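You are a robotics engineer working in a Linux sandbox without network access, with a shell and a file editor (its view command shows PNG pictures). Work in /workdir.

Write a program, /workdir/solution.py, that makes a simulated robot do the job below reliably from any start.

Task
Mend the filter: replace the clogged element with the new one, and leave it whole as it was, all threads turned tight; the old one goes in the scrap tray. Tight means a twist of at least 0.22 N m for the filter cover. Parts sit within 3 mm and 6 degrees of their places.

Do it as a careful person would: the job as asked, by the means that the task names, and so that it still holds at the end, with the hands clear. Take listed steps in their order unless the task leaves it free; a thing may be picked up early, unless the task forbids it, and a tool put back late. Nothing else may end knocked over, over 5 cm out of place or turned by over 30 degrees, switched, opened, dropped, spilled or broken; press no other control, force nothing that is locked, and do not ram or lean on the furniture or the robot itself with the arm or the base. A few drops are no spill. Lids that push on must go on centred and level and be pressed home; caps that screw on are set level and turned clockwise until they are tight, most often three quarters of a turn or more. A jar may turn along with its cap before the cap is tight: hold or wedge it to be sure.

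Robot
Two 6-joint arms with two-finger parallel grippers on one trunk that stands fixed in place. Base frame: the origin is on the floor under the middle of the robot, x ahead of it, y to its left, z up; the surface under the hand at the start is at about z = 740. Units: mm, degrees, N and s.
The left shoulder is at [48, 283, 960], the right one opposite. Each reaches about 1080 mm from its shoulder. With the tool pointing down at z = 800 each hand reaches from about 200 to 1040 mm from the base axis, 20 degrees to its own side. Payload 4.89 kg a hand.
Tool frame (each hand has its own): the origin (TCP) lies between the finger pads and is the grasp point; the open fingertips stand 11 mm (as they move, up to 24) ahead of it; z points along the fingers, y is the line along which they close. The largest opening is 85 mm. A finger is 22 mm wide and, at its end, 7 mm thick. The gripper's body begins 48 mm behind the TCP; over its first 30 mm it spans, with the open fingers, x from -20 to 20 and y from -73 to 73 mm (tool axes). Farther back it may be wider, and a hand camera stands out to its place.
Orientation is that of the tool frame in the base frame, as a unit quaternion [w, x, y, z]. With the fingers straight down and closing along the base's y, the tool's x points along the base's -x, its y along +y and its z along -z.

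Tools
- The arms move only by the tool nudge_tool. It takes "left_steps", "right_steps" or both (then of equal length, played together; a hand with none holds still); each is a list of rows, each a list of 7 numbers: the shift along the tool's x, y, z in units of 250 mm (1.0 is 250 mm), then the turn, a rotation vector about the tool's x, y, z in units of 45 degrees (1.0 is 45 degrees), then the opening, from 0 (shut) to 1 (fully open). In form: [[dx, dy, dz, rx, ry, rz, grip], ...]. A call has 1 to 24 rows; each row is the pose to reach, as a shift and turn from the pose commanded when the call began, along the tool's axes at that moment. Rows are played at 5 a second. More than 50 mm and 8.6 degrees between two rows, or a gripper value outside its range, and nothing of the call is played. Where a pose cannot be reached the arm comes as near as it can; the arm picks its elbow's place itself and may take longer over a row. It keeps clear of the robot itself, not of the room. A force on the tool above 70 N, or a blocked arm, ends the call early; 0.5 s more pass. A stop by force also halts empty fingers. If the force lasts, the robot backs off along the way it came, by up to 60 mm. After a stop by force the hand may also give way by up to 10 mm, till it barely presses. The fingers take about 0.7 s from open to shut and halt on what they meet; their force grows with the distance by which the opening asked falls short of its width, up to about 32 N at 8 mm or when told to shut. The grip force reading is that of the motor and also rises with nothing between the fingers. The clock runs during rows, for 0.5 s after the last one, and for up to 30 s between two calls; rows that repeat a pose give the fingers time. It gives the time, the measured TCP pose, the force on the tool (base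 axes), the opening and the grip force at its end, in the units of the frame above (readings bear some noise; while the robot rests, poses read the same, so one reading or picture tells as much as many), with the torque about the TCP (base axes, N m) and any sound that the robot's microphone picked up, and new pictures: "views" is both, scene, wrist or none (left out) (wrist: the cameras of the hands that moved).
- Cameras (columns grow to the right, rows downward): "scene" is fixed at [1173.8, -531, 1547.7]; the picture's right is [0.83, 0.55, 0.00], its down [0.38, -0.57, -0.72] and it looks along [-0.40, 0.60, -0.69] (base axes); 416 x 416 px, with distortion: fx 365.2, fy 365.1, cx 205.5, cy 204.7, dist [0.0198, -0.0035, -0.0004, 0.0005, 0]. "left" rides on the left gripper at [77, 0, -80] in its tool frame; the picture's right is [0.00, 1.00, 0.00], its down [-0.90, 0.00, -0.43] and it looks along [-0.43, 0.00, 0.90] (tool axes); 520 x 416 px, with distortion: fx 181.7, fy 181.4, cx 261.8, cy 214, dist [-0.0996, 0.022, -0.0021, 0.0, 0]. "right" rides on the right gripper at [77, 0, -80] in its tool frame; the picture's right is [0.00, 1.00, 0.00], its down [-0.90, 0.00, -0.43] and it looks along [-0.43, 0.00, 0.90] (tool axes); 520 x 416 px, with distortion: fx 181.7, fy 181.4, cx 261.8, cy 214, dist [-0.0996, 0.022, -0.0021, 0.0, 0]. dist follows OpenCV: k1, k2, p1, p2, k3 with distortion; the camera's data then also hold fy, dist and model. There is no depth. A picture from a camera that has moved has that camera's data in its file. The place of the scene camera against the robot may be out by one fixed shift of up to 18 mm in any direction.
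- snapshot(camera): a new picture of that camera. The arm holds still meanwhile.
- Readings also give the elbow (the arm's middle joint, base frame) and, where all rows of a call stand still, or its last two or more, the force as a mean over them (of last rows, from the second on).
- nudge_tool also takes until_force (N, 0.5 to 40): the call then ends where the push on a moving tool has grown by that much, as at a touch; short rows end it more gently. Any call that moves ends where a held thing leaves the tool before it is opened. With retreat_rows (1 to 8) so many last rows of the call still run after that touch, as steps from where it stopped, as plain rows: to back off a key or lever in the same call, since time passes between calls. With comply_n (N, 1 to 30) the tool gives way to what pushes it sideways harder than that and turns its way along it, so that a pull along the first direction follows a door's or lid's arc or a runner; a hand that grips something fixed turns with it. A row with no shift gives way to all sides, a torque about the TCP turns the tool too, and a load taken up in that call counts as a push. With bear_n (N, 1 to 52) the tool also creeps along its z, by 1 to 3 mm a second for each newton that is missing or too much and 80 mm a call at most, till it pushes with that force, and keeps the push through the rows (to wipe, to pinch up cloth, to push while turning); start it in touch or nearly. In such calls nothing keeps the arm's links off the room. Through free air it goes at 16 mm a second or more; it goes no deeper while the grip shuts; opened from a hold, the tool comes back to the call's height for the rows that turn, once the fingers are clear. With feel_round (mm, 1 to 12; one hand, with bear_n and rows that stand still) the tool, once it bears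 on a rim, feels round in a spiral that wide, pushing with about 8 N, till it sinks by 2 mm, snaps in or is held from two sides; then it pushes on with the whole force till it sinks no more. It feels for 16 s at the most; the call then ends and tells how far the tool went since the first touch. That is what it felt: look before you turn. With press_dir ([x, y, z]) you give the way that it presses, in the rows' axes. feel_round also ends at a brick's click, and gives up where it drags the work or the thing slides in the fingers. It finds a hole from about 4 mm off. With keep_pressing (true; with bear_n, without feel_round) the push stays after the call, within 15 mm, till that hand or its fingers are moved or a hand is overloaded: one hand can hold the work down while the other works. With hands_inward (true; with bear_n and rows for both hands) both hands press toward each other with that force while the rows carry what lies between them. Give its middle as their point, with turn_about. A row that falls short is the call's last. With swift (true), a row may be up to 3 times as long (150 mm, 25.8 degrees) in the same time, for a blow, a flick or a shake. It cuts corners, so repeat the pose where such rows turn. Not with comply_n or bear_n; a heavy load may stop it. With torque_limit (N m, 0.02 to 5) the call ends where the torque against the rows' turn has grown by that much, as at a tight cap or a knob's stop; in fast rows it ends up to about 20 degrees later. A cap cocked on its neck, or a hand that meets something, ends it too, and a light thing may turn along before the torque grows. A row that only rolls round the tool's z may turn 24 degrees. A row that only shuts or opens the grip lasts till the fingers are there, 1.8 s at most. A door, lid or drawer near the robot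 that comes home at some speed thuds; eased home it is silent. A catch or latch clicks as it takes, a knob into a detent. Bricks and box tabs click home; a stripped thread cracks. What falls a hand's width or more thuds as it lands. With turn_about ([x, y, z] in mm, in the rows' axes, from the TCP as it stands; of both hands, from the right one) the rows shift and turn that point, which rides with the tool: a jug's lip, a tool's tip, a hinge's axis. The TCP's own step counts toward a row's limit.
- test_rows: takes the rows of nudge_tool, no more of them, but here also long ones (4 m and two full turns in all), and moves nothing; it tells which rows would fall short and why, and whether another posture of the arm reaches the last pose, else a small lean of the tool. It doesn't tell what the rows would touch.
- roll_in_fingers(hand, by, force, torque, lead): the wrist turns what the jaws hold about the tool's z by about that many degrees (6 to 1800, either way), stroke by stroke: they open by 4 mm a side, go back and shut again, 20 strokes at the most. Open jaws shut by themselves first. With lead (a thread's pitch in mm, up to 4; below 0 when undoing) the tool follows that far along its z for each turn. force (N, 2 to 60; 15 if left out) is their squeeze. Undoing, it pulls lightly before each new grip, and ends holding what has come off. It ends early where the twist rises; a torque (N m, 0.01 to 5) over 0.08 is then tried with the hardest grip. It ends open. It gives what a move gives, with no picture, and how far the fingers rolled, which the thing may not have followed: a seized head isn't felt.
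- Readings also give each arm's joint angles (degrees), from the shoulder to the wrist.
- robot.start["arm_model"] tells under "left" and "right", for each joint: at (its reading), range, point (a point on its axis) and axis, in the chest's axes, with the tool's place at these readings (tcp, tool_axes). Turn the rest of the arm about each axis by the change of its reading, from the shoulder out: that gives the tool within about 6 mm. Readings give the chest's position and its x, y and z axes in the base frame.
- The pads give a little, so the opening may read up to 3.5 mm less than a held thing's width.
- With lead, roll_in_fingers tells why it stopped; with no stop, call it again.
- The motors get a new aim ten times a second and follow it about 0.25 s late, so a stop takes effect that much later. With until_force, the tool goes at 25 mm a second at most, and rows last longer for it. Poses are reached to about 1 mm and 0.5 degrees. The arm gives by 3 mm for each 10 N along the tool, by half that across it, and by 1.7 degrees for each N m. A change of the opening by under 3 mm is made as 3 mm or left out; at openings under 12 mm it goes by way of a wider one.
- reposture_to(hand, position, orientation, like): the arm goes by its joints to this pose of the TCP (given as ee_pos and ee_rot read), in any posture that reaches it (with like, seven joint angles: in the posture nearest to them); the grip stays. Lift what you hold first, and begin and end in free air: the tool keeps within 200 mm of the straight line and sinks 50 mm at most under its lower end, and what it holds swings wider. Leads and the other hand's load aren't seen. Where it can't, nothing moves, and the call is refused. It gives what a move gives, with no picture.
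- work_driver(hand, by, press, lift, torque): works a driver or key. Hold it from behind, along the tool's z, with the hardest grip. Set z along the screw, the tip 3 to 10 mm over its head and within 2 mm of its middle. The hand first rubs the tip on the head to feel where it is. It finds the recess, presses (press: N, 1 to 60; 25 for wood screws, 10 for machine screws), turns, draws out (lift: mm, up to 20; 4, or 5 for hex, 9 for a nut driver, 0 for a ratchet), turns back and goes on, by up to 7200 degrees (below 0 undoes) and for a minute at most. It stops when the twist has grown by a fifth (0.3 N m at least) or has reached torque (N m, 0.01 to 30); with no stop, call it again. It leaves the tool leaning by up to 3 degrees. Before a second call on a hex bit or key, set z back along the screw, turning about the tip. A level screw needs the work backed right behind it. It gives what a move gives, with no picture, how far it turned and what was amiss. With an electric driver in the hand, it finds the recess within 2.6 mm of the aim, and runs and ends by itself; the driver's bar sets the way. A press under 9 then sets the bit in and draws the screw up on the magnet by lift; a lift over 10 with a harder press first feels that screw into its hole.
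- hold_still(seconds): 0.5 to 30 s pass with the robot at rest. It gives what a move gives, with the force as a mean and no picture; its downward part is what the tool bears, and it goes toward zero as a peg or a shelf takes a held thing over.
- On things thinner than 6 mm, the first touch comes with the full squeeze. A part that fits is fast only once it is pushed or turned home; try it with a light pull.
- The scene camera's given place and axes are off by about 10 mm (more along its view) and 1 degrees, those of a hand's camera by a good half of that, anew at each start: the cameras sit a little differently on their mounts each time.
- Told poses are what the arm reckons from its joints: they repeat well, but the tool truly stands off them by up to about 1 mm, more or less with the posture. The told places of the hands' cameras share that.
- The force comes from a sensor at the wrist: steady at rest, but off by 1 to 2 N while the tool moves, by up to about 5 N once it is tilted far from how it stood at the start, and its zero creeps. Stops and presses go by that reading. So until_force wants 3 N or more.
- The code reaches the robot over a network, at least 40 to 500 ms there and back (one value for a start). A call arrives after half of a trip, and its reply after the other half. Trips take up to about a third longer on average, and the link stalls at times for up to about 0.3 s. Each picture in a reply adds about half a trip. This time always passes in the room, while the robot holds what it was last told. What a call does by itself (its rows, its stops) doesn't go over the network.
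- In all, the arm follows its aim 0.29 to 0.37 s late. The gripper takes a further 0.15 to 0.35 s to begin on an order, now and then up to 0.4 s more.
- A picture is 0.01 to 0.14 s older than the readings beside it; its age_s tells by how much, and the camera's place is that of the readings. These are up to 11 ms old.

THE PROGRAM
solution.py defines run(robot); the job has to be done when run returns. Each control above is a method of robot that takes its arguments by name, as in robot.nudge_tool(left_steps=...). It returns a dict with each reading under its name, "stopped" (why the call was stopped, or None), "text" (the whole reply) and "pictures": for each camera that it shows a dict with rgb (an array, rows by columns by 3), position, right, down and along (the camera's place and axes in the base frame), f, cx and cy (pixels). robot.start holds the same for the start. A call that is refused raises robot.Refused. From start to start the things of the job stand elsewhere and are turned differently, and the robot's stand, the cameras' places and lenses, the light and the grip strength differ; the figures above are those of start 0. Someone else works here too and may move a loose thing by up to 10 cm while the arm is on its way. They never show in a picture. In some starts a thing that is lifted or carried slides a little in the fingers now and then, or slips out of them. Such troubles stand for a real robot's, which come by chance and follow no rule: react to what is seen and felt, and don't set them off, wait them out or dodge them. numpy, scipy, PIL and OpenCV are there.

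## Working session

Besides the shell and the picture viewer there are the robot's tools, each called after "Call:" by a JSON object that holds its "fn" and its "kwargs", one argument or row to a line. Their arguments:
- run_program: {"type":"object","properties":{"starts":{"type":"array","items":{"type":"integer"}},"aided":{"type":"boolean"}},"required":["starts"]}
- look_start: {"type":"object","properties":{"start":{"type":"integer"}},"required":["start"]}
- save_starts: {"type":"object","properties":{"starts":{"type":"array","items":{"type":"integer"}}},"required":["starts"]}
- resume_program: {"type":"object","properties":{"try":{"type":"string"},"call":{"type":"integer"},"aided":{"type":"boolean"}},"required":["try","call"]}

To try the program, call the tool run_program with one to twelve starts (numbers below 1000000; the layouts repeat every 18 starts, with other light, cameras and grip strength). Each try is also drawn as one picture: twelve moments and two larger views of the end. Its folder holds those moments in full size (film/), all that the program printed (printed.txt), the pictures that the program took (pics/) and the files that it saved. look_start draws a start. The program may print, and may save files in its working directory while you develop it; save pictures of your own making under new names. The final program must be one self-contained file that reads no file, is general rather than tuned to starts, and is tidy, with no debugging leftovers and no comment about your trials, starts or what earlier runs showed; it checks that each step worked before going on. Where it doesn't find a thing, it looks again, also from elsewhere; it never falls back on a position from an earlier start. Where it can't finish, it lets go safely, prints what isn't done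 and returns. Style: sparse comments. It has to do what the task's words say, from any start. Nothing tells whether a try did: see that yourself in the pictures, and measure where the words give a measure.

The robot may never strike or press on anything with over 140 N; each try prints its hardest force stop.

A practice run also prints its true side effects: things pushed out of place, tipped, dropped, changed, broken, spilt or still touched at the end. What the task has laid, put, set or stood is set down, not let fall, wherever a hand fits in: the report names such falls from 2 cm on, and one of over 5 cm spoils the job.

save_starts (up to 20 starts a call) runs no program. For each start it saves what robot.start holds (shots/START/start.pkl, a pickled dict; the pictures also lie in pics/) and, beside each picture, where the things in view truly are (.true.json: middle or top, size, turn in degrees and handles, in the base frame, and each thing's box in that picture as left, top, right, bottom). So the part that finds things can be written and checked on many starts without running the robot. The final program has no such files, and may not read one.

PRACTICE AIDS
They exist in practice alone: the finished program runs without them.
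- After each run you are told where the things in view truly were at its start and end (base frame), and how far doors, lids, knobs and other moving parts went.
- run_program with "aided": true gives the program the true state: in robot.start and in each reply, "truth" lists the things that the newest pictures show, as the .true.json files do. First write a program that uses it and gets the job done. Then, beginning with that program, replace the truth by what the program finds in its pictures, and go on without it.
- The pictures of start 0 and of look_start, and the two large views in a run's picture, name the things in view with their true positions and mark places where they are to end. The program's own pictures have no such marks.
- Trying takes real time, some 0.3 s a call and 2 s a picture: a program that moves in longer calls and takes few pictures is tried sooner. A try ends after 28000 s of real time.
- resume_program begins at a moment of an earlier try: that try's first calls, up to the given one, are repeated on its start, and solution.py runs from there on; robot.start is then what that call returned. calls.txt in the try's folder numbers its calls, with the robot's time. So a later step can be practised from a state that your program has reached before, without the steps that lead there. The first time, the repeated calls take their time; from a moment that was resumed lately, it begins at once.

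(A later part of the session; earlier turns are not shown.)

Call:
{"fn": "run_program", "kwargs": {
  "starts": [103,107,111,112,113,114,115,116,117,118,119,120],
  "aided": true
}}

```text
start 103: the program ran to its end; ended at 931 s after 451 calls; force stops 0; side effects: none; picture: runs/038_start103/film.png
truly, at the start (base frame, mm): new element middle [904.0, 234.0, 780.0], turned -88.0 degrees; filter cover middle [870.0, 60.0, 848.0], turned 90.0 degrees; scrap tray top [860.0, -190.0, 744.0], turned 92.0 degrees; wipes carton middle [530.0, 530.0, 795.0], turned 84.0 degrees; leaflet middle [602.0, 60.0, 873.0], turned 89.0 degrees; scrap tray middle [860.0, -190.0, 756.0], turned 92.0 degrees
truly, at the end (base frame, mm): filter cover middle [870.0, 60.0, 848.0], turned 24.0 degrees; clogged element middle [860.0, -190.0, 784.0], turned 74.0 degrees; scrap tray top [860.0, -190.0, 744.0], turned 92.0 degrees; wipes carton middle [530.0, 530.0, 795.0], turned 84.0 degrees
pics 54 cpu 33 [' Bumped the valve has slid in the fingers [870.1  60.9 883.9']

start 107: the program ran to its end; ended at 818 s after 371 calls; force stops 0; side effects: none; picture: runs/038_start107/film.png
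truly, at the start (base frame, mm): new element middle [812.0, 352.0, 780.0], turned -100.0 degrees; filter cover middle [870.0, 110.0, 848.0], turned 90.0 degrees; scrap tray top [860.0, -140.0, 744.0], turned 92.0 degrees; leaflet middle [641.0, 170.0, 873.0], turned 89.0 degrees; wipes carton middle [530.0, 580.0, 795.0], turned 84.0 degrees
truly, at the end (base frame, mm): filter cover middle [870.0, 110.0, 848.0], turned 98.0 degrees; clogged element middle [856.0, -140.0, 784.0], turned 91.0 degrees; scrap tray top [860.0, -140.0, 744.0], turned 92.0 degrees
pics 42 cpu 24 []

start 111: the program ran to its end; ended at 1466 s after 628 calls; force stops 0; side effects: none; picture: runs/038_start111/film.png
truly, at the start (base frame, mm): new element middle [1000.0, 140.0, 780.0], turned -19.0 degrees; filter cover middle [870.0, 60.0, 848.0], turned 90.0 degrees; scrap tray top [860.0, -190.0, 744.0], turned 92.0 degrees; leaflet middle [622.0, 156.0, 873.0], turned 104.0 degrees; wipes carton middle [530.0, 530.0, 795.0], turned 84.0 degrees; scrap tray middle [860.0, -190.0, 756.0], turned 92.0 degrees
truly, at the end (base frame, mm): new element middle [870.0, 60.0, 806.0], turned -166.0 degrees; bypass valve middle [869.0, 60.0, 851.0], turned 92.0 degrees; hold-down spring middle [869.0, 60.0, 867.0], turned -46.0 degrees; filter cover middle [1080.0, 285.0, 770.0], turned 164.0 degrees; clogged element middle [860.0, -190.0, 784.0], turned 90.0 degrees; scrap tray top [860.0, -190.0, 744.0], turned 92.0 degrees; wipes carton middle [530.0, 530.0, 795.0], turned 84.0 degrees
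Not done (cannot reach the cover). Not in place: the cover.
pics 104 cpu 62 [' Dropped  [865.4  68.4 956.8 -14.3   0. ]', ' Changed  [870.   59.4 915.8 -15.4  -0.1]', ' Dropped  [875.6 111.1 915.6 -14.9   0.5]', ' Astray cannot reach the cover [855.3  63.5 932.4 -15.5  15.']

start 112: the program ran to its end; ended at 848 s after 396 calls; force stops 0; side effects: none; picture: runs/038_start112/film.png
truly, at the start (base frame, mm): new element middle [933.0, 160.0, 780.0], turned 162.0 degrees; filter cover middle [770.0, 60.0, 848.0], turned 90.0 degrees; scrap tray top [760.0, -190.0, 744.0], turned 92.0 degrees; scrap tray middle [760.0, -190.0, 756.0], turned 92.0 degrees; leaflet middle [532.0, 42.0, 873.0], turned 85.0 degrees
truly, at the end (base frame, mm): filter cover middle [770.0, 60.0, 848.0], turned 9.0 degrees; clogged element middle [760.0, -190.0, 784.0], turned 88.0 degrees; scrap tray top [760.0, -190.0, 744.0], turned 92.0 degrees
pics 45 cpu 27 []

start 113: the program ran to its end; ended at 720 s after 377 calls; force stops 0; side effects: none; picture: runs/038_start113/film.png
truly, at the start (base frame, mm): new element middle [720.0, 142.0, 780.0], turned -91.0 degrees; filter cover middle [820.0, 60.0, 848.0], turned 90.0 degrees; scrap tray top [810.0, -190.0, 744.0], turned 92.0 degrees; scrap tray middle [810.0, -190.0, 756.0], turned 92.0 degrees; leaflet middle [539.0, -15.0, 873.0], turned 98.0 degrees; wipes carton middle [480.0, 530.0, 795.0], turned 84.0 degrees
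truly, at the end (base frame, mm): filter cover middle [820.0, 60.0, 848.0], turned 101.0 degrees; clogged element middle [810.0, -189.0, 784.0], turned 95.0 degrees; scrap tray top [810.0, -190.0, 744.0], turned 92.0 degrees
pics 42 cpu 25 []

start 114: the program ran to its end; ended at 892 s after 483 calls; force stops 0; side effects: none; picture: runs/038_start114/film.png
truly, at the start (base frame, mm): new element middle [666.0, 224.0, 780.0], turned -142.0 degrees; filter cover middle [770.0, 60.0, 848.0], turned 90.0 degrees; scrap tray top [760.0, -190.0, 744.0], turned 92.0 degrees; scrap tray middle [760.0, -190.0, 756.0], turned 92.0 degrees; wipes carton middle [430.0, 530.0, 795.0], turned 84.0 degrees; leaflet middle [477.0, 13.0, 873.0], turned 91.0 degrees
truly, at the end (base frame, mm): filter cover middle [770.0, 60.0, 848.0], turned 13.0 degrees; clogged element middle [759.0, -189.0, 784.0], turned 88.0 degrees; scrap tray top [760.0, -190.0, 744.0], turned 92.0 degrees
pics 62 cpu 37 [' Dropped  [681.3 197.2 855.1  -7.5  -0.1]', ' Dropped  [687.3 186.6 851.9  -8.6   0.2]']

start 115: the program ran to its end; ended at 824 s after 414 calls; force stops 0; side effects: none; picture: runs/038_start115/film.png
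truly, at the start (base frame, mm): new element middle [896.0, 22.0, 780.0], turned -91.0 degrees; filter cover middle [820.0, -90.0, 848.0], turned 90.0 degrees; scrap tray top [810.0, -340.0, 744.0], turned 92.0 degrees; leaflet middle [551.0, -158.0, 873.0], turned 81.0 degrees; wipes carton middle [480.0, 380.0, 795.0], turned 84.0 degrees; scrap tray middle [810.0, -340.0, 756.0], turned 92.0 degrees
truly, at the end (base frame, mm): new element middle [820.0, -90.0, 806.0], turned -78.0 degrees; filter cover middle [820.0, -90.0, 848.0], turned 10.0 degrees; clogged element middle [807.0, -340.0, 784.0], turned 87.0 degrees; scrap tray top [810.0, -340.0, 744.0], turned 92.0 degrees; wipes carton middle [480.0, 380.0, 795.0], turned 84.0 degrees; leaflet middle [551.0, -158.0, 873.0], turned 81.0 degrees
pics 45 cpu 32 []

start 116: the program ran to its end; ended at 725 s after 372 calls; force stops 0; side effects: none; picture: runs/038_start116/film.png
truly, at the start (base frame, mm): new element middle [768.0, 177.0, 780.0], turned -173.0 degrees; filter cover middle [770.0, 60.0, 848.0], turned 90.0 degrees; scrap tray top [760.0, -190.0, 744.0], turned 92.0 degrees; leaflet middle [489.0, 46.0, 873.0], turned 87.0 degrees; wipes carton middle [430.0, 530.0, 795.0], turned 84.0 degrees; scrap tray middle [760.0, -190.0, 756.0], turned 92.0 degrees
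truly, at the end (base frame, mm): filter cover middle [770.0, 60.0, 848.0], turned 7.0 degrees; clogged element middle [759.0, -189.0, 784.0], turned 88.0 degrees; scrap tray top [760.0, -190.0, 744.0], turned 92.0 degrees
pics 42 cpu 27 []

start 117: the program ran to its end; ended at 824 s after 394 calls; force stops 0; side effects: none; picture: runs/038_start117/film.png
truly, at the start (base frame, mm): new element middle [804.0, 163.0, 780.0], turned 162.0 degrees; filter cover middle [820.0, -40.0, 848.0], turned 90.0 degrees; scrap tray top [810.0, -290.0, 744.0], turned 92.0 degrees; wipes carton middle [480.0, 430.0, 795.0], turned 84.0 degrees; leaflet middle [567.0, -87.0, 873.0], turned 80.0 degrees; scrap tray middle [810.0, -290.0, 756.0], turned 92.0 degrees
truly, at the end (base frame, mm): new element middle [820.0, -40.0, 806.0], turned 147.0 degrees; bypass valve middle [820.0, -40.0, 851.0], turned 74.0 degrees; hold-down spring middle [820.0, -40.0, 867.0], turned 75.0 degrees; filter cover middle [820.0, -40.0, 848.0], turned 85.0 degrees; clogged element middle [813.0, -290.0, 784.0], turned 88.0 degrees; scrap tray top [810.0, -290.0, 744.0], turned 92.0 degrees; wipes carton middle [480.0, 430.0, 795.0], turned 84.0 degrees
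pics 45 cpu 32 []

start 118: the program ran to its end; ended at 1327 s after 673 calls; force stops 0; side effects: none; picture: runs/038_start118/film.png
truly, at the start (base frame, mm): new element middle [998.0, 264.0, 780.0], turned 110.0 degrees; filter cover middle [820.0, 60.0, 848.0], turned 90.0 degrees; scrap tray top [810.0, -190.0, 744.0], turned 92.0 degrees; wipes carton middle [480.0, 530.0, 795.0], turned 84.0 degrees; leaflet middle [582.0, 72.0, 873.0], turned 101.0 degrees
truly, at the end (base frame, mm): filter cover middle [820.0, 60.0, 848.0], turned 179.0 degrees; clogged element middle [810.0, -186.0, 784.0], turned 91.0 degrees; scrap tray top [810.0, -190.0, 744.0], turned 92.0 degrees; wipes carton middle [480.0, 530.0, 795.0], turned 84.0 degrees
pics 105 cpu 59 [' Bumped the left hand met something [801.4 104.5 959.7 -17.9', ' Bumped the left hand met something [800.5 110.2 958.5 -17. ', ' Changed  [819.6  60.  916.4 -16.6  -0.1]']

start 119: the program ran to its end; ended at 758 s after 368 calls; force stops 0; side effects: none; picture: runs/038_start119/film.png
truly, at the start (base frame, mm): new element middle [833.0, 176.0, 780.0], turned 69.0 degrees; filter cover middle [820.0, 60.0, 848.0], turned 90.0 degrees; scrap tray top [810.0, -190.0, 744.0], turned 92.0 degrees; leaflet middle [538.0, 114.0, 873.0], turned 84.0 degrees; wipes carton middle [480.0, 530.0, 795.0], turned 84.0 degrees
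truly, at the end (base frame, mm): filter cover middle [820.0, 60.0, 848.0], turned 7.0 degrees; clogged element middle [810.0, -190.0, 784.0], turned 95.0 degrees; scrap tray top [810.0, -190.0, 744.0], turned 92.0 degrees; wipes carton middle [480.0, 530.0, 795.0], turned 84.0 degrees
pics 42 cpu 27 []

start 120: the program ran to its end; ended at 701 s after 364 calls; force stops 0; side effects: none; picture: runs/038_start120/film.png
truly, at the start (base frame, mm): new element middle [736.0, 169.0, 780.0], turned -80.0 degrees; filter cover middle [770.0, 10.0, 848.0], turned 90.0 degrees; scrap tray top [760.0, -240.0, 744.0], turned 92.0 degrees; scrap tray middle [760.0, -240.0, 756.0], turned 92.0 degrees; leaflet middle [504.0, 68.0, 873.0], turned 80.0 degrees; wipes carton middle [430.0, 480.0, 795.0], turned 84.0 degrees
truly, at the end (base frame, mm): filter cover middle [770.0, 10.0, 848.0], turned 100.0 degrees; clogged element middle [756.0, -239.0, 784.0], turned 87.0 degrees; scrap tray top [760.0, -240.0, 744.0], turned 92.0 degrees; wipes carton middle [430.0, 480.0, 795.0], turned 84.0 degrees
pics 42 cpu 27 []
```

```bash
cd /workdir; grep -v 'grip_cover\|turn_cover' runs/038_start111/trace.txt | awk '/unscrew/{on=1} on' | grep -v 'look #\|spot .* off' | cut -c1-160 | head -150
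```

```text
  137 unscrew 
  252 bring_near cover
  252   take cover left pick [869.6  59.9 873.3 -15.3   0. ] place [869.6 239.9 796.4  -3.2   0. ] tilt 0.0 cost 92
  260       confirm cover: cover: [869.2  59.7 854. ] t0 off [-0.8 -0.3 -0. ] true t0 q 0.67 0.89
  274       note_grip cover: held [-0.5 -0.2 19.9] pitch -0.0 w 60.0 true [-1.2  0.3 19.9] t0
  278   set_down  left pick [869.6  59.9 873.3 -15.3   0. ] place [869.6 239.9 796.4  -3.2   0. ] tilt 0.0 cost 92
  281     !! Dropped  [865.4  68.4 956.8 -14.3   0. ]
  281 recover 
  281   let_go 
  287 search ['cover']
  287   examine cover
  348     cover: [1079.5  285.3  769.5] t90 h-105 off [-0.5  0.3 -0.5] true t90
  348 bring_near valve
  348   take valve left pick [869.6  59.9 871.1 -15.3   0. ] place [869.6 209.9 773.1  -5.3   0. ] tilt 0.0 cost 77
  367       confirm valve: valve: [870.2  60.6 851. ] t0 off [ 0.2 -0.4  0. ] true t0 q 0.86 0.83
  367     !! Changed  [870.   59.4 915.8 -15.4  -0.1]
  369 search ['spring']
  369   examine spring
  412     spring: [820.9 411.4 750.5] t90 h98 off [-0.1  0.4 -0.5] true t90
  412 bring_near valve
  412   take valve left pick [870.2  60.6 871.1 -15.2   0. ] place [869.6 209.9 773.1  -5.3   0. ] tilt 0.0 cost 77
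  433       confirm valve: valve: [870.3  60.3 851. ] t0 off [ 0.3 -0.7  0. ] true t0 q 0.86 0.84
  444       note_grip valve: held [-0.3 -0.4 20.4] pitch -0.2 w 32.0 true [-0.   0.1 20.4] t0
  448   set_down  left pick [870.2  60.6 871.1 -15.2   0. ] place [869.6 209.9 773.1  -5.3   0. ] tilt 0.0 cost 77
  469     confirm valve: valve: [869.8 209.2 753. ] t0 off [-0.2  0.2  0. ] true t0 q 0.79 0.84
  469 scrap old element
  469   take old element right pick [867.2  59.6 848.2   7.5  10. ] place [ 856.3 -184.8  826.3    7.2   10. ] tilt 0.0 cost 97
  496       confirm old element: old element: [869.8  60.5 806. ] t0 off [-0.2  0.5 -0. ] true t0 q 0.79 0.17
  505       note_grip old element: held [ 4.4  0.1 42.4] pitch -9.7 w 39.6 true [ 4.2  0.6 42.4] t0
  524     confirm tray: tray: [ 859.1 -189.8  740. ] t0 off [ -0.9   0.2 -16. ] true t0 q 0.76 1.10
  524   set_down  right pick [867.2  59.6 848.2   7.5  10. ] place [ 856.7 -190.1  826.3    7.2   10. ] tilt 0.0 cost 97
  536 check 
  547     confirm tray: tray: [ 860.1 -190.   740. ] t0 off [  0.1   0.  -16. ] true t0 q 0.97 0.81
  547     confirm old element: old element: [ 860.1 -190.1  784.1] t0 off [ 0.1 -0.1  0.1] true t0 q 0.50 0.79
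  547 install new element
  547   bring_near new element
  547     take new element left pick [995.  142.  815.3 -23.8  30. ] place [923.8 299.8 815.3   0.9  30. ] tilt 0.0 cost 258
  578         confirm new element: new element: [1001.   139.   780.1] t0 off [ 1.  -1.   0.1] true t0 q 0.83 0.93
  586         note_grip new element: held [12.9 -0.2 34. ] pitch -29.8 w 39.2 true [14.1  0.1 33.4] t0
  588     set_down  left pick [995.  142.  815.3 -23.8  30. ] place [923.8 299.8 815.3   0.9  30. ] tilt 0.0 cost 258
  609       confirm new element: new element: [929.6 299.9 780.1] t0 off [ 0.6 -0.1  0.1] true t0 q 0.80 0.92
  609 install new element
  609   take new element left pick [929.6 299.9 820.8 -14.1   0. ] place [869.6  59.9 846.8 -15.3   0. ] tilt 0.0 cost 2
  614       confirm new element: new element: [928.6 299.8 780.1] t0 off [-0.4 -0.2  0.1] true t0 q 0.79 0.78
  624       note_grip new element: held [-0.3 -0.4 40.7] pitch 0.1 w 40.0 true [-0.7  0.  40.8] t0
  637   !! Dropped  [875.6 111.1 915.6 -14.9   0.5]
  637 recover 
  637   let_go 
  643 search ['new element']
  643   examine new element
  680     new element: [907.7 176.9 764.5] t82 h-116 off [-0.3 -0.1  0.5] true t96
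  680 check 
  713     confirm tray: tray: [ 860.2 -190.1  740. ] t0 off [  0.2  -0.1 -16. ] true t0 q 0.97 0.82
  713     confirm old element: old element: [ 860.2 -190.2  784.1] t0 off [ 0.2 -0.2  0.1] true t0 q 0.51 0.79
  713 install new element
  713   bring_near new element
  713     take new element left pick [ 905.9  173.2  776.8 -115.6    0. ] place [783.8 304.1 771.1  45.   -8.4] tilt 90 cost 208
  744         confirm new element: new element: [907.  177.6 764.5] t82 h-115 off [-1.   0.6  0.5] true t96 q 0.86 0.94
  757         note_grip new element: held [ 4.4 -0.5 12.5] pitch -81.8 w 38.8 true [ 4.3  0.5 13. ] t96
  759     set_down  left pick [ 905.9  173.2  776.8 -115.6    0. ] place [783.8 304.1 771.1  45.   -8.4] tilt 90 cost 208
  780 examine new element
  818   new element: [779.8 300.3 759.5] t90 h-135 off [-0.2  0.3 -0.5] true t90
  818 install new element
  818   bring_near new element
  818     take new element left pick [779.8 300.3 771.2  44.9   0. ] place [ 779.6  299.9  771.2 -135.     0. ] tilt 90 cost 64
  826         confirm new element: new element: [780.5 300.  759.5] t90 h-135 off [ 0.5  0.  -0.5] true t90 q 0.77 0.95
  839         note_grip new element: held [ 0.2 -0.4 11.7] pitch 90.2 w 38.4 true [ 1.3 -0.3 12.2] t90
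  841     set_down  left pick [779.8 300.3 771.2  44.9   0. ] place [ 779.6  299.9  771.2 -135.     0. ] tilt 90 cost 64
  858 examine new element
  892   new element: [780.  301.6 759.5] t90 h-135 off [0.  0.6 0.5] true t90
  892 install new element
  892   bring_near new element
  892     take new element left pick [ 780.   301.6  771.2 -134.7    0. ] place [779.6 299.9 771.2  45.    0. ] tilt 90 cost 65
  905         confirm new element: new element: [777.9 300.1 759.5] t90 h-136 off [-2.1 -0.9  0.5] true t90 q 0.88 0.97
  920         note_grip new element: held [ 0.4 -0.5 11.5] pitch -90.3 w 38.4 true [ 2.5 -0.1 12. ] t90
  922     set_down  left pick [ 780.   301.6  771.2 -134.7    0. ] place [779.6 299.9 771.2  45.    0. ] tilt 90 cost 65
  938 examine new element
  973   new element: [778.6 299.6 759.5] t90 h-134 off [-0.4  1.6  0.5] true t90
  973 install new element
  973   bring_near new element
  973     take new element left pick [ 778.6  299.6  771.2 -134.3    0. ] place [779.6 299.9 771.2  45.    0. ] tilt 90 cost 64
  986         confirm new element: new element: [776.6 297.4 759.5] t90 h-135 off [-2.4 -0.6  0.5] true t90 q 0.88 0.95
 1001         note_grip new element: held [ 0.8 -0.5 11.7] pitch -90.0 w 38.8 true [ 3.  -0.2 12.2] t90
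 1002     set_down  left pick [ 778.6  299.6  771.2 -134.3    0. ] place [779.6 299.9 771.2  45.    0. ] tilt 90 cost 64
 1019 examine new element
 1054   new element: [778.3 298.8 759.5] t90 h45 off [0.3 0.8 0.5] true t90
 1054 install new element
 1054   bring_near new element
 1054     take new element left pick [ 794.9  315.3  769.1 -135.2   35. ] place [785.3 217.6 803.4  54.  -55. ] tilt 0.0 cost 339
 1067         confirm new element: new element: [775.5 297.  759.5] t90 h44 off [-2.5 -1.   0.5] true t90 q 0.82 0.75
 1080         note_grip new element: held [-13.8  -0.5  21.1] pitch 55.0 w 38.8 true [-11.4   0.3  20.1] t90
 1082     set_down  left pick [ 794.9  315.3  769.1 -135.2   35. ] place [785.3 217.6 803.4  54.  -55. ] tilt 0.0 cost 339
 1101 examine new element
 1135   new element: [778.3 209.5 780.1] t0 off [-0.7  0.5  0.1] true t0
 1135 install new element
 1135   take new element left pick [778.3 209.5 820.8  -6.    0. ] place [869.6  59.9 846.8 -15.3   0. ] tilt 0.0 cost 2
 1143       confirm new element: new element: [778.3 209.  780.1] t0 off [-0.7  0.   0.1] true t0 q 0.81 0.79
 1155       note_grip new element: held [ 0.  -0.5 41.9] pitch -0.2 w 38.8 true [-0.7 -0.4 42. ] t0
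 1168   insert  left pick [778.3 209.5 820.8  -6.    0. ] place [869.6  59.9 846.8 -15.3   0. ] tilt 0.0 cost 2
 1170       check_grip : held [ 0.  -0.5 41.9] pitch -0.2 w 38.8 true [-0.4  0.  42.4] t0
 1185       sink : True at [869.9  60.5 901.3 -15.3   0.4] f [ 0.5  0.2 -0.3]
 1207       sink : True at [869.4  60.4 857.1 -15.3   0.4] f [ 0.5  0.4 -0.7]
 1214 check 
 1225     confirm new element: new element: [868.8  59.8 806.3] t0 off [-1.2 -0.2  0.3] true t0 q 0.64 0.14
 1225 install valve
 1225   take valve left pick [869.8 209.2 773.1  -5.4   0. ] place [869.2  59.8 871.1 -15.3   0. ] tilt 0.0 cost 2
 1238       confirm valve: valve: [868.8 210.2 753. ] t0 off [-0.2  0.2 -0. ] true t0 q 0.76 0.84
 1247       note_grip valve: held [ 0.1 -0.5 19.8] pitch -0.3 w 31.6 true [-0.1 -0.5 19.8] t0
 1260   insert  left pick [869.8 209.2 773.1  -5.4   0. ] place [869.2  59.8 871.1 -15.3   0. ] tilt 0.0 cost 2
 1261       check_grip : held [ 0.1 -0.5 19.8] pitch -0.3 w 31.6 true [ 0.5 -0.7 19.9] t0
 1276       sink : True at [869.5  60.1 875.5 -15.3   0.2] f [ 0.3 -0.5  0.6]
 1283 check 
 1292     confirm valve: valve: [868.7  59.7 851.9] t0 off [-0.3 -0.3  0.9] true t0 q 0.84 0.81
 1292 install spring
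 1292   bring_near spring
 1292     take spring left pick [817.9 432.7 764.9  98.  -55. ] place [887.8 218.2 772.5 -35.1  35. ] tilt 0.0 cost 276
 1314         confirm spring: spring: [820.9 411.2 750.5] t90 h93 off [-0.1  0.2 -0.5] true t90 q 0.76 1.09
 1326         note_grip spring: held [ 1.  -0.5 25.8] pitch -35.1 w 21.2 true [ 1.5 -0.8 25.7] t90
 1327     set_down  left pick [817.9 432.7 764.9  98.  -55. ] place [887.8 218.2 772.5 -35.1  35. ] tilt 0.0 cost 276
 1348 examine spring
 1385   spring: [898.7 210.3 751.1] t0 off [-0.3  0.3  0.1] true t0
 1385 install spring
 1385   take spring left pick [898.7 210.3 769.4  -5.1   0. ] place [868.7  59.7 885.4 -15.3   0. ] tilt 0.0 cost 2
 1393       confirm spring: spring: [898.7 210.6 751.1] t0 off [-0.3  0.6  0.1] true t0 q 0.67 1.12
 1406       note_grip spring: held [-0.1 -0.5 18.2] pitch 0.2 w 22.4 true [-0.5 -0.8 18.3] t0
 1418   insert  left pick [898.7 210.3 769.4  -5.1   0. ] place [868.7  59.7 885.4 -15.3   0. ] tilt 0.0 cost 2
 1433       sink : True at [868.9  60.3 890.1 -15.4  -0.1] f [ 1.1 -0.3 -0. ]
 1439 check 
 1452     confirm valve: valve: [869.2  59.6 851.1] t0 off [ 0.2 -0.4  0.1] true t0 q 0.96 0.35 rider 0.47
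 1452 install cover
 1452   bring_near cover
 1452     roll_out cover
 1452       !! Astray cannot reach the cover [855.3  63.5 932.4 -15.5  15. ]
```

```bash
cd /workdir; grep -v 'grip_cover\|turn_cover' runs/038_start118/trace.txt | awk '/unscrew/{on=1} on' | cut -c1-160 | head -70; echo; grep -B8 -A8 '!!' runs/038_start114/trace.txt | cut -c1-160;  grep -B8 -A8 '!!' runs/038_start103/trace.txt | cut -c1-160
```

```text
   99 unscrew 
  225 bring_near cover
  225   take cover left pick [819.8  60.2 873.3 -16.2   0. ] place [819.8 240.2 796.4  -3.4   0. ] tilt 0.0 cost 93
  233     look #14 left [820.1  60.2 939.5 -15.9  -0. ]
  233       confirm cover: cover: [819.1  60.4 854. ] t0 off [-0.9  0.4  0. ] true t0 q 0.68 0.89
  241       look #15 left [819.1  60.6 872.8 -16.2  -0. ]
  241       note_grip cover: held [-0.  -0.1 18.8] pitch 0.0 w 59.8 true [-1.  -0.3 18.8] t0
  246   set_down  left pick [819.8  60.2 873.3 -16.2   0. ] place [819.8 240.2 796.4  -3.4   0. ] tilt 0.0 cost 93
  251     !! Bumped the left hand met something [801.4 104.5 959.7 -17.9   0.3]
  251 recover the left hand met something
  251   put_aside 
  251     set_down  left pick [819.8  60.2 873.3 -16.2   0. ] place [789.8 240.4 795.9  -3.6  -0. ] tilt 0 cost 93
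  253       !! Bumped the left hand met something [800.5 110.2 958.5 -17.    0.3]
  253   let_go 
  259 look #16 left [800.6 110.  973.  -17.    0.3]
  259 search ['cover']
  259   spot cover none 
  264   look #17 left [ 800.9  109.8  970.7 -133.     0. ]
  264   spot cover none 
  270   look #18 left [800.5 109.5 969.6 -13.1   0. ]
  270   spot cover none 
  277   look #19 left [ 932.2   70.8  939.2 -160.3  -29.9]
  277   spot cover none 
  284   look #20 left [927.5 129.9 938.7 -10.   30.4]
  284   spot cover none 
  290   look #21 left [798.2 -70.  961.3  91.4 -14.9]
  290   spot cover none 
  295   look #22 left [ 749.3 -101.8  962.4  -28.    15.2]
  295   spot cover none 
  302   look #23 left [ 618.6  121.4  962.8 -168.8   15.1]
  302   spot cover none 
  310   look #24 left [619.1 121.5 962.1  11.  -15.1]
  310   spot cover none 
  314   look #25 left [800.  350.7 970.4   5.   -0. ]
  314   spot cover: [614.8 555.7 769.5] t90 h33 off [-0.2  1.7 -0.5] true t90 0.94 0.73
  314   examine cover
  319     look #26 left [614.2 555.5 959.3 -92.6   0.1]
  324     look #27 left [614.2 555.1 959.2  27.2  -0. ]
  324     spot cover: [614.6 554.1 769.5] t90 h33 off [-0.4  0.1 -0.5] true t90 0.93 1.05
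  324     spot cover: [615.  554.3 769.5] t90 h35 off [-0.   0.3 -0.5] true t90 0.83 1.06
  334     look #28 left [614.8 554.6 828.8 177.3   0.2]
  340     look #29 left [614.3 554.2 889.   87.5   0. ]
  347     look #30 left [615.2 554.3 829.1  -2.9   0. ]
  347     cover: [616.1 554.4 769.5] t90 h33 off [ 1.1  0.4 -0.5] true t90
  347 bring_near valve
  347   take valve left pick [819.8  60.2 871.1 -16.2   0. ] place [879.8 210.2 773.1  -5.2   0. ] tilt 0.0 cost 108
  377     look #31 left [819.6  60.  916.4 -16.6  -0.1]
  377       confirm valve: valve: None true [954.0, 237.0, 754.0] t42 q 0.00 0.00
  377     !! Changed  [819.6  60.  916.4 -16.6  -0.1]
  379 look #32 left [819.6  60.  916.4 -16.6  -0.1]
  379 search ['valve', 'spring']
  379   spot valve: [954.4 237.  754.7] t42 h-18 off [ 0.4 -0.   0.7] true t42 0.72 0.55
  379   spot spring: [816.8 231.6 750.5] t90 h-134 off [-0.2  1.6 -0.5] true t90 0.68 1.02
  379   examine valve
  386     look #33 left [905.2 239.9 938.6  -3.3  15.2]
  391     look #34 left [932.7 280.4 938.3 116.8 -14.9]
  391     spot valve: [950.2 238.3 755.5] t90 h-15 off [-3.8  1.3  1.5] true t42 0.65 0.73
  391     spot valve: [953.6 237.  754.7] t42 h-18 off [-0.4  0.   0.7] true t42 0.69 0.80
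  399     look #35 left [942.9 258.7 855.8 116.8 -15.1]
  405     look #36 left [944.1 237.  798.2  -2.8  15. ]
  413     look #37 left [ 945.9  232.9  797.8 -153.1  -14.9]
  413     valve: [953.9 236.9 754.7] t42 h-21 off [-0.1 -0.1  0.7] true t42 | spring: [816.8 231.6 750.5] t90 h-134 off [-0.2  1.6 -0.5] true t90
  413   examine spring
  425     look #38 left [ 816.8  231.5  940.8 -124.1    0.1]
  430     look #39 left [816.8 231.4 940.6  -4.5  -0. ]
  430     spot spring: [815.6 230.2 750.5] t90 h49 off [-1.4  0.2 -0.5] true t90 0.81 1.14
  430     spot spring: [815.5 230.1 750.5] t90 h-140 off [-1.5  0.1 -0.5] true t90 0.74 1.08
  440     look #40 left [ 816.1  230.2  790.8 -124.5    0.1]
  445     look #41 left [815.8 230.1 790.9  -4.2  -0.1]
  451     look #42 left [816.  230.6 790.8 116.    0.3]

  368     confirm tray: tray: [ 760.3 -189.2  740. ] t0 off [  0.3   0.8 -16. ] true t0 q 0.96 0.83
  368     confirm old element: old element: [ 759.3 -188.6  784.1] t0 off [0.3 0.4 0.1] true t0 q 0.52 0.80
  368 install new element
  368   take new element left pick [666.5 224.4 820.8  -5.7   0. ] place [769.8  59.9 846.8 -17.2   0. ] tilt 0.0 cost 2
  387     look #25 left [667.2 224.6 857.5  -5.7  -0.1]
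  387       confirm new element: new element: [666.4 224.5 780.1] t0 off [0.4 0.5 0.1] true t0 q 0.80 0.80
  399       look #26 left [666.  224.7 820.7  -5.7  -0.1]
  399       note_grip new element: held [-0.5 -0.3 40.6] pitch 0.1 w 40.2 true [-0.1  0.3 40.7] t0
  403   !! Dropped  [681.3 197.2 855.1  -7.5  -0.1]
  403 recover 
  403   let_go 
  408 look #27 left [681.4 197.2 900.2  -7.5  -0. ]
  408 search ['new element']
  408   spot new element: [675.9 208.1 780.1] t0 off [-0.1  0.1  0.1] true t0 0.77 0.73
  408   examine new element
  414     look #28 left [ 675.9  207.8  934.9 -127.    -0.1]
  419     look #29 left [675.7 207.8 935.2  -7.2   0. ]
--
  459     confirm tray: tray: [ 760.4 -189.4  740. ] t0 off [  0.4   0.6 -16. ] true t0 q 0.96 0.83
  459     confirm old element: old element: [ 759.4 -188.6  784.1] t0 off [0.4 0.4 0.1] true t0 q 0.52 0.80
  459 install new element
  459   take new element left pick [675.8 207.8 820.8  -7.1   0. ] place [769.8  59.9 846.8 -17.2   0. ] tilt 0.0 cost 2
  479     look #35 left [675.4 208.  857.3  -7.6   0.2]
  479       confirm new element: new element: [675.6 208.2 780.1] t0 off [-0.4  0.2  0.1] true t0 q 0.83 0.80
  490       look #36 left [675.6 208.7 821.1  -7.1  -0.4]
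  490       note_grip new element: held [-0.3 -0.1 41. ] pitch 0.4 w 39.4 true [-0.6  0.3 41.1] t0
  494   !! Dropped  [687.3 186.6 851.9  -8.6   0.2]
  494 recover 
  494   let_go 
  499 look #37 left [687.1 186.4 899.5  -8.6  -0.1]
  499 search ['new element']
  499   spot new element: [680.9 194.8 780.1] t0 off [-1.1 -0.2  0.1] true t0 0.74 0.73
  499   examine new element
  505     look #38 left [ 681.   194.5  935.3 -128.3    0.1]
  510     look #39 left [681.  194.8 934.9  -8.3  -0. ]
  498 install valve
  498   take valve left pick [750.8   0.2 773.1 -51.8   0. ] place [870.2  60.8 871.1 -45.2   0. ] tilt 0.0 cost 13
  509     look #30 left [750.9   0.4 817.9 -51.7  -0. ]
  509       confirm valve: valve: [750.7   0.4 753. ] t0 off [ 0.7  0.4 -0. ] true t0 q 0.94 0.39 rider 0.53
  522       look #31 left [750.    0.3 772.3 -51.7   0.4]
  522       note_grip valve: held [-0.2  0.3 19.3] pitch -0.4 w 31.1 true [-0.1 -0.3 19.3] t0
  533   insert  left pick [750.8   0.2 773.1 -51.8   0. ] place [870.2  60.8 871.1 -45.2   0. ] tilt 0.0 cost 13
  534       look #32 left [870.1  60.9 883.9 -45.1   0.1]
  534       !! Bumped the valve has slid in the fingers [870.1  60.9 883.9 -45.1   0.1]
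  534 recover the valve has slid in the fingers
  534   put_aside 
  536     set_down  left pick [750.8   0.2 773.1 -51.8   0. ] place [899.6 210.9 775.3 -35.1  10.4] tilt 0 cost 13
  554 examine valve
  562   look #33 left [ 900.2  211.6  943.2 -125.3    0.2]
  567   look #34 left [900.4 210.9 943.   -4.9   0.3]
  567   spot valve: [906.  208.2 753. ] t0 off [1.  2.2 0. ] true t0 0.49 0.84
  567   spot valve: [904.7 208.1 753. ] t0 off [-0.3  2.1  0. ] true t0 0.48 0.85
```

```bash
cd /workdir/dev; cat src/20_arm.py src/40_plan.py
```

```text
# ---------------------------------------------------------------- reach and clearance

class Arm:
    """Closed-form kinematics of one arm, elbow up."""

    def __init__(self, start, side):
        model = start['arm_model'][side]
        point = np.array(model['point']) + start['chest position']
        across = np.array(model['axis'][1])
        self.base, self.range = point[0], np.array(model['range'])[[0, 1, 3, 4, 5, 6]]
        self.sign = 1.0 if side == 'right' else -1.0
        span = lambda i, j: np.linalg.norm(np.cross(point[j] - point[i], across))
        offset = lambda i: abs((point[i] - point[0]) @ across)
        self.upper, self.fore = span(1, 3), span(3, 4)
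        self.shifts = offset(1), offset(4), offset(5)
        tcp = np.array(model['tcp']) + start['chest position']
        self.wrist = (tcp - point[5]) @ np.array(model['axis'][5]) * -self.sign
        self.tool = abs((tcp - point[5]) @ np.array(model['axis'][6]))

    def solve(self, poses):
        """Joint angles, whether they are within reach, and the arm's corner points."""
        axes = tool_axes(poses)
        x, z = axes[..., 0], axes[..., 2]
        last = poses[:, :3] - self.tool * z
        rel = last - self.base
        swing = heading(rel) - self.sign * np.degrees(np.arcsin(np.clip(self.shifts[2] / np.hypot(rel[:, 0], rel[:, 1]), 0, 1)))
        out, inward = direction(swing), direction(swing + 90.0 * self.sign)
        link = unit(np.cross(z, inward)) * self.sign
        middle = last - self.wrist * link
        r, h = ((middle - self.base) * out).sum(1), middle[:, 2] - self.base[2]
        cosine = (r * r + h * h - self.upper ** 2 - self.fore ** 2) / (2 * self.upper * self.fore)
        bend = np.arccos(np.clip(cosine, -1, 1))
        lift = np.degrees(np.arctan2(r, h) - np.arctan2(self.fore * np.sin(bend), self.upper + self.fore * np.cos(bend)))
        pitch = np.degrees(np.arctan2((link * out).sum(1), link[:, 2]))
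        tilt = np.degrees(np.arccos(np.clip((z * inward).sum(1), -1, 1)))
        roll = np.degrees(np.arctan2((np.cross(x, link) * z).sum(1), -(x * link).sum(1))) * self.sign
        joints = np.stack([swing * self.sign, lift, np.degrees(bend), lift + np.degrees(bend) - pitch + 90.0, tilt, roll], 1)
        ok = ((joints > self.range[:, 0] + 4) & (joints < self.range[:, 1] - 4)).all(1)
        ok &= (joints[:, 2] > 14) & (np.abs(tilt - 90) < 65) & (r > 200)
        elbow = self.base + self.upper * direction(swing, lift)
        corners = [(self.base + elbow) / 2 + self.shifts[0] * inward, elbow + self.shifts[0] * inward, elbow + self.shifts[1] * inward,
                   middle - (self.shifts[2] - self.shifts[1]) * inward, middle, last, poses[:, :3] - 110.0 * z]
        return joints, ok, corners

    @staticmethod
    def balls(corners):
        points, radii = [], []
        for a, b, count, radius in zip(corners, corners[1:], (6, 4, 16, 5, 4, 5), (92, 60, 43, 44, 44, 42)):
            points.append(a[:, None] + np.linspace(0, 1, count)[:, None] * (b - a)[:, None])
            radii += [radius] * count
        return np.concatenate(points, 1), np.array(radii, float)


def hand_balls(width, load):
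    tip, balls = tip_reach(width), []
    for side in (-1, 1):
        balls += [(x, side * (width / 2 + 3.5), tip - 3.5 - back, 3.5) for x in (-7.5, 0, 7.5) for back in (0, 10, 20, 30)]
        balls += [(x, side * (width / 2 + y), tip - back, 0) for x in (-11, 11) for y in (0, 7) for back in (0, 12)]
        balls += [(x, side * (width / 2 + 10.5), tip - 13 - back, 5) for x in (-4, 4) for back in (0, 10, 20)]
        balls += [(0, side * (width / 2 + 13), tip - 46, 13), (0, side * max(45, width / 2 + 13), -64, 19), (0, side * 22, -72, 22)]
    balls += [(0, 0, -72, 22), (82, 0, -91, 27), (50, 0, -110, 18)]
    balls += [(*corner, 0) for name, pose in load for corner in pose.world(PARTS[name].corners)]
    balls = np.array(balls, float)
    return balls[:, :3], balls[:, 3]


def clearance(arm, room, poses, width, load=(), skip=()):
    """For each pose: the room left round the arm and camera, and round the fingers and their load. Negative if out of reach."""
    poses = np.atleast_2d(poses)
    _, ok, corners = arm.solve(poses)
    arm_room, hand_room = np.full(len(poses), -99.0), np.full(len(poses), -99.0)
    if not ok.any():
        return arm_room, hand_room
    links, link_radii = arm.balls([c[ok] for c in corners])
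    gaps = np.minimum(room.gap(links), links[..., 2] - TABLE)
    # Until the carton has been seen, it may stand anywhere behind the leaflet's foot.
    behind = (room.beyond_leaflet(links) > -20) & ('carton' not in room)
    gaps = (np.where(behind, np.minimum(gaps, links[..., 2] - TABLE - 112), gaps) - link_radii).min(1)
    points, radii = hand_balls(width, load)
    world = np.einsum('nij,kj->nki', tool_axes(poses[ok]), points) + poses[ok, None, :3]
    near = room.gap(world, skip) - radii
    bulky = np.flatnonzero(radii > 15)
    arm_room[ok] = np.minimum(gaps, np.minimum(near[:, bulky], world[:, bulky, 2] - TABLE - radii[bulky]).min(1) + 3)
    hand_room[ok] = near.min(1)
    return arm_room, hand_room


def densify(corners, step, turn=8.0):
    poses = [corners[0]]
    for a, b in zip(corners, corners[1:]):
        count = int(np.ceil(max(np.linalg.norm((b - a)[:3]) / step, np.linalg.norm((b - a)[3:]) / turn, 1e-6)))
        poses += list(a + (b - a) * np.linspace(0, 1, count + 1)[1:, None])
    return np.array(poses)


def raised(pose, by):
    return pose + np.array([0, 0, by, 0, 0])


def route(arm, room, start, goal, width, load=()):
    """Corners of a short way with room to spare, or None."""
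    def length(way):
        steps = np.diff(way, axis=0)
        return np.linalg.norm(steps[:, :3], axis=1).sum() + 0.5 * np.abs(steps[:, 3:]).sum() + 20 * len(way)

    low = max(start[2], goal[2])
    ways = [[start, goal]]
    for height in [low] + list(np.arange(low + 15, 1130, 20)):
        over_start, over_goal = raised(start, height - start[2]), raised(goal, height - goal[2])
        ways += [[start, over_start, goal], [start, over_goal, goal], [start, over_start, over_goal, goal]]
    rng = np.random.default_rng(0)
    for _ in range(500):
        vias = [start + (goal - start) * share + rng.normal(size=5) * [70, 70, 50, 10, 0] * rng.uniform(0.3, 1.6)
                for share in np.sort(rng.uniform(-0.1, 1.1, rng.integers(1, 3)))]
        for via in vias:
            via[2] = max(via[2], min(start[2], goal[2])) + rng.uniform(0, 60)
            via[4] *= rng.integers(0, 2)
        ways.append([start, *vias, goal])
    ends = np.array(clearance(arm, room, np.array([start, goal]), width, load))
    ways = sorted((np.array(way) for way in ways), key=length)
    for margins in ((22, 14), (10, 6)):
        for way in ways:
            poses = densify(way, 12.0, 6.0)
            joints, ok, _ = arm.solve(poses)
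            if not ok[1:].all() or np.abs(np.diff(joints, axis=0)).max() > 40:
                continue
            # Near a tight end the margin only has to grow from what it is there.
            rel = poses[:, None, :3] - [start[:3], goal[:3]]
            away = np.maximum(np.hypot(rel[..., 0], rel[..., 1]), np.abs(rel[..., 2]) - 45)
            need = np.minimum(np.array(margins)[:, None], (ends[:, None, :] - 0.5 + 0.15 * away).min(2))
            if (np.array(clearance(arm, room, poses, width, load)) >= need)[:, 1:].all():
                return way
    return None


# ---------------------------------------------------------------- choosing grips

LEANS = np.array([0, 10, -10, 20, -20, 30, -30, 35, -40, -50, -55, -60], float)
ROLLS = np.arange(-165.0, 166.0, 15.0)


class Goals:
    """Where a part may be set down: rows of (x, y, cost), on a ground, at a tilt, and perhaps with its axis heading one way."""

    def __init__(self, spots, ground=TABLE, tilt=0.0, headings=None, floor=None, lift=45.0):
        self.spots, self.ground, self.tilt, self.headings = np.reshape(spots, (-1, 3)), ground, tilt, headings
        self.floor, self.lift = ground + 2 if floor is None else floor, lift


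class Move:
    """How a hand takes a part and where it sets it down. It hovers and lifts by so much over the pick."""

    def __init__(self, cost, hand, held, opening, pick, hover, lift, goals, spot, place):
        self.cost, self.hand, self.held, self.opening = cost, hand, held, opening
        self.pick, self.hover, self.lift = pick, hover, lift
        self.goals, self.spot, self.place = goals, spot, place


def holding(held, centres, yaws, lean):
    """Poses of the hand that put the middle of a held part at these centres."""
    poses = np.column_stack([centres, yaws, np.full(len(yaws), lean)])
    poses[:, :3] -= tool_axes(poses) @ held.centre
    return poses


def pitch(held):
    """How far a held part's axis is swung from pointing back along the fingers."""
    return np.degrees(np.arctan2(held.axis[0], -held.axis[2]))


def grasp(part, tilt, lean, ends):
    """The part as it lies in the hand. Its tilt counts toward the hand's yaw; ends are (room under its middle, tilt, lean)."""
    angle = np.radians(-tilt - lean)
    axis, along = np.array([np.sin(angle), 0.0, -np.cos(angle)]), part.grip * np.cos(angle)
    depth = min([part.depth] + [(under + along * np.cos(np.radians(t)) - 11 * abs(np.sin(np.radians(l)))) / np.cos(np.radians(l))
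                                for under, t, l in ends])
    return Pose((tip_reach(part.width) - depth) * UP - along * axis, axis) if depth > -1.5 else None


def comfort(hand, room, poses, height, width, load=(), skip=()):
    """Cost of the upright stretch over each pose: infinite where something is in the way."""
    rooms = np.full((2, len(poses)), 1e3)
    for share in (0.0, 1.0, 0.5):
        alive = (rooms[0] > 6) & (rooms[1] > 0.7)
        if alive.any():
            rooms[:, alive] = np.minimum(rooms[:, alive], clearance(hand.arm, room, raised(poses[alive], share * height), width, load, skip))
    cost = 4 * np.maximum(0, 30 - rooms[0]) + 4 * np.maximum(0, 14 - rooms[1]) + 0.15 * np.abs(poses[:, 3] - hand.facing(poses))
    return np.where((rooms[0] > 6) & (rooms[1] > 0.7), cost, np.inf)


def placings(hand, room, name, held, goals, lean, skip, flip=False):
    """Spots among the goals, poses of the hand that set the held part there, and their costs."""
    part, spots = PARTS[name], goals.spots
    if goals.headings is None:
        spots = np.repeat(spots, len(ROLLS[1::2]), 0)
        yaws = hand.facing(spots) + np.tile(ROLLS[1::2], len(goals.spots))
    else:
        yaws = hand.facing(spots) + wrap(goals.headings + 180 * flip - hand.facing(spots))
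    places = holding(held, np.column_stack([spots[:, :2], np.full(len(spots), goals.ground + part.height(goals.tilt))]), yaws, lean)
    return spots, places, spots[:, 2] + comfort(hand, room, raised(places, 1.5), max(goals.lift, 45.0), part.loose, [(name, held)], skip)


def plan_move(room, name, pose, goals, hands, leans, seated, riders, whim):
    """The easiest way for one hand to take a part and set it on one of the goals, or None. Whim blurs the costs, to try other ways."""
    part, best = PARTS[name], None
    plumb = min(pose.tilt, 180 - pose.tilt) < 4
    skip = (name, *riders)
    stack = skip + ('filter', *(n for n in PARTS if n in room and room.on_filter(n)))
    under = pose.centre[2] - TABLE - part.floor if seated else part.height(pose.tilt) - 2
    top = pose.centre[2] + part.height(180 - pose.tilt) + 14 * len(riders)
    lift = max(TABLE + part.mouth + 5 - pose.centre[2] + part.height(pose.tilt) if seated else 0.0, 10.0)
    end_under = goals.ground + part.height(goals.tilt) - goals.floor
    for lean, hand, sign in itertools.product(leans, hands, (1,) if pose.tilt < 4 else (1, -1)):
        tilt = sign * (180.0 * round(pose.tilt / 180) if plumb else pose.tilt)
        for end_tilt in {goals.tilt, -goals.tilt}:
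            end_lean = lean + tilt - end_tilt
            cost = 1.5 * (abs(lean) + abs(end_lean)) + 2 * (max(0, lean - 25) + max(0, end_lean - 25)) + 15 * hands.index(hand)
            if not LEANS.min() - 3 <= end_lean <= LEANS.max() + 3 or best and cost > best.cost:
                continue
            held = grasp(part, tilt, lean, [(under, tilt, lean), (end_under, end_tilt, end_lean)])
            if held is None:
                continue
            ahead = hand.facing(pose.centre)
            yaws = ahead + ROLLS if plumb else np.array([ahead + wrap(heading(sign * pose.axis) - ahead)])
            picks = holding(held, np.tile(pose.centre, (len(yaws), 1)), yaws, lean)
            lowest = picks[0, 2] - tip_reach(part.width) * np.cos(np.radians(lean)) - 11 * abs(np.sin(np.radians(lean)))
            hover = max(top + 14 - lowest, lift)
            openings = (min(85.0, part.width + 26.0), part.width + 12.0)
            pick_costs = np.array([comfort(hand, room, picks, hover, opening, skip=stack if seated else skip) for opening in openings])
            pick_costs += [[0.0], [25.0]] + whim * (np.random.rand() + np.random.rand(*pick_costs.shape))
            if not np.isfinite(pick_costs).any():
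                continue
            spots, places, place_cost = placings(hand, room, name, held, goals, end_lean, stack if goals.ground > TABLE + 20 else skip,
                                                 end_tilt < 0)
            place_cost += whim * np.random.rand(len(places))
            total = cost + pick_costs[..., None] + place_cost + 0.2 * np.abs(picks[:, None, 3] - places[:, 3])
            k, i, j = np.unravel_index(np.argmin(total), total.shape)
            if np.isfinite(total[k, i, j]) and (best is None or total[k, i, j] < best.cost):
                best = Move(total[k, i, j], hand, held, openings[k], picks[i], hover, lift, goals, spots[j], places[j])
    return best


def plan_stroke(room, name, hands):
    """How the shut fingers can roll a part toward free room: the hand and its poses before and after, or None."""
    part, pose, found = PARTS[name], room[name], []
    ways = heading(pose.axis) + (np.array([90.0, 270.0]) if 20 < pose.tilt < 160 else np.arange(0.0, 360.0, 45.0))
    ahead = pose.centre + 18.0 * direction(ways)
    reach = np.min([np.linalg.norm(ahead - hand.arm.base, axis=1) for hand in hands], 0)
    way = ways[np.argmax(np.minimum(room.gap(ahead, (name,)), 90) - np.maximum(reach - 880, 0)
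                         - 0.05 * np.linalg.norm(ahead - room['filter'].centre, axis=1))]
    skin = pose.world(part.corners)
    top = at(skin[skin[:, 2] > skin[:, 2].max() - 0.3].mean(0), pose.centre[2] + part.height(180 - pose.tilt))
    for hand, lean in itertools.product(hands, LEANS):
        yaws = hand.facing(top) + wrap(way + np.arange(0.0, 360.0, 30.0) - hand.facing(top))
        edge = Pose([10.0 * np.sign(lean), 0.0, tip_reach(0.0)])
        starts, ends = (holding(edge, np.tile(top + by * part.radius * direction(way), (len(yaws), 1)), yaws, lean) for by in (-0.25, 1.2))
        costs = 1.5 * abs(lean) + sum(comfort(hand, room, poses, 35.0, 0.0, skip=(name,)) for poses in (starts, ends))
        found += [(cost, hand, start, end) for cost, start, end in zip(costs, starts, ends) if np.isfinite(cost)]
    return min(found, key=lambda item: item[0])[1:] if found else None


def vantages(hand, room, point, distance, count, skip=(), lowest=TABLE):
    """The cost of so many free poses, turned well apart, that have a point in sight about this far ahead, and the poses."""
    back, lean, roll = np.array(list(itertools.product((0, 25, 60, 110, 180), (0, 15, -15, 30, -30, -45), ROLLS[1::2])), float).T
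    poses = np.column_stack([np.tile(point, (len(roll), 1)), hand.facing(point) + roll, lean])
    axes = tool_axes(poses)
    poses[:, :3] -= axes[..., 2] * (distance + back[:, None])
    sight = point + np.linspace(0.1, 1, 30)[:, None] * (poses[:, :3] + axes @ CAMERA - point)[:, None]
    costs = back + 2 * np.abs(lean) + 0.1 * np.abs(roll) + 300 * (room.gap(sight, skip).min(1) < 0)
    costs += 5 * np.maximum(0, 30 - hand.arm.solve(poses)[0][:, 2])
    costs[(np.min(clearance(hand.arm, room, poses, hand.opening), 0) < 15) | (poses[:, 2] < lowest)] = np.inf
    total, chosen = 0.0, []
    for _ in range(count):
        best = np.argmin(costs)
        total += min(costs[best], 1e4)
        if np.isfinite(costs[best]):
            chosen.append(poses[best])
        costs += 300 * np.maximum(0, 1 - np.abs(wrap(roll - roll[best])) / 110)
        costs[best] = np.inf
    return total, chosen
```

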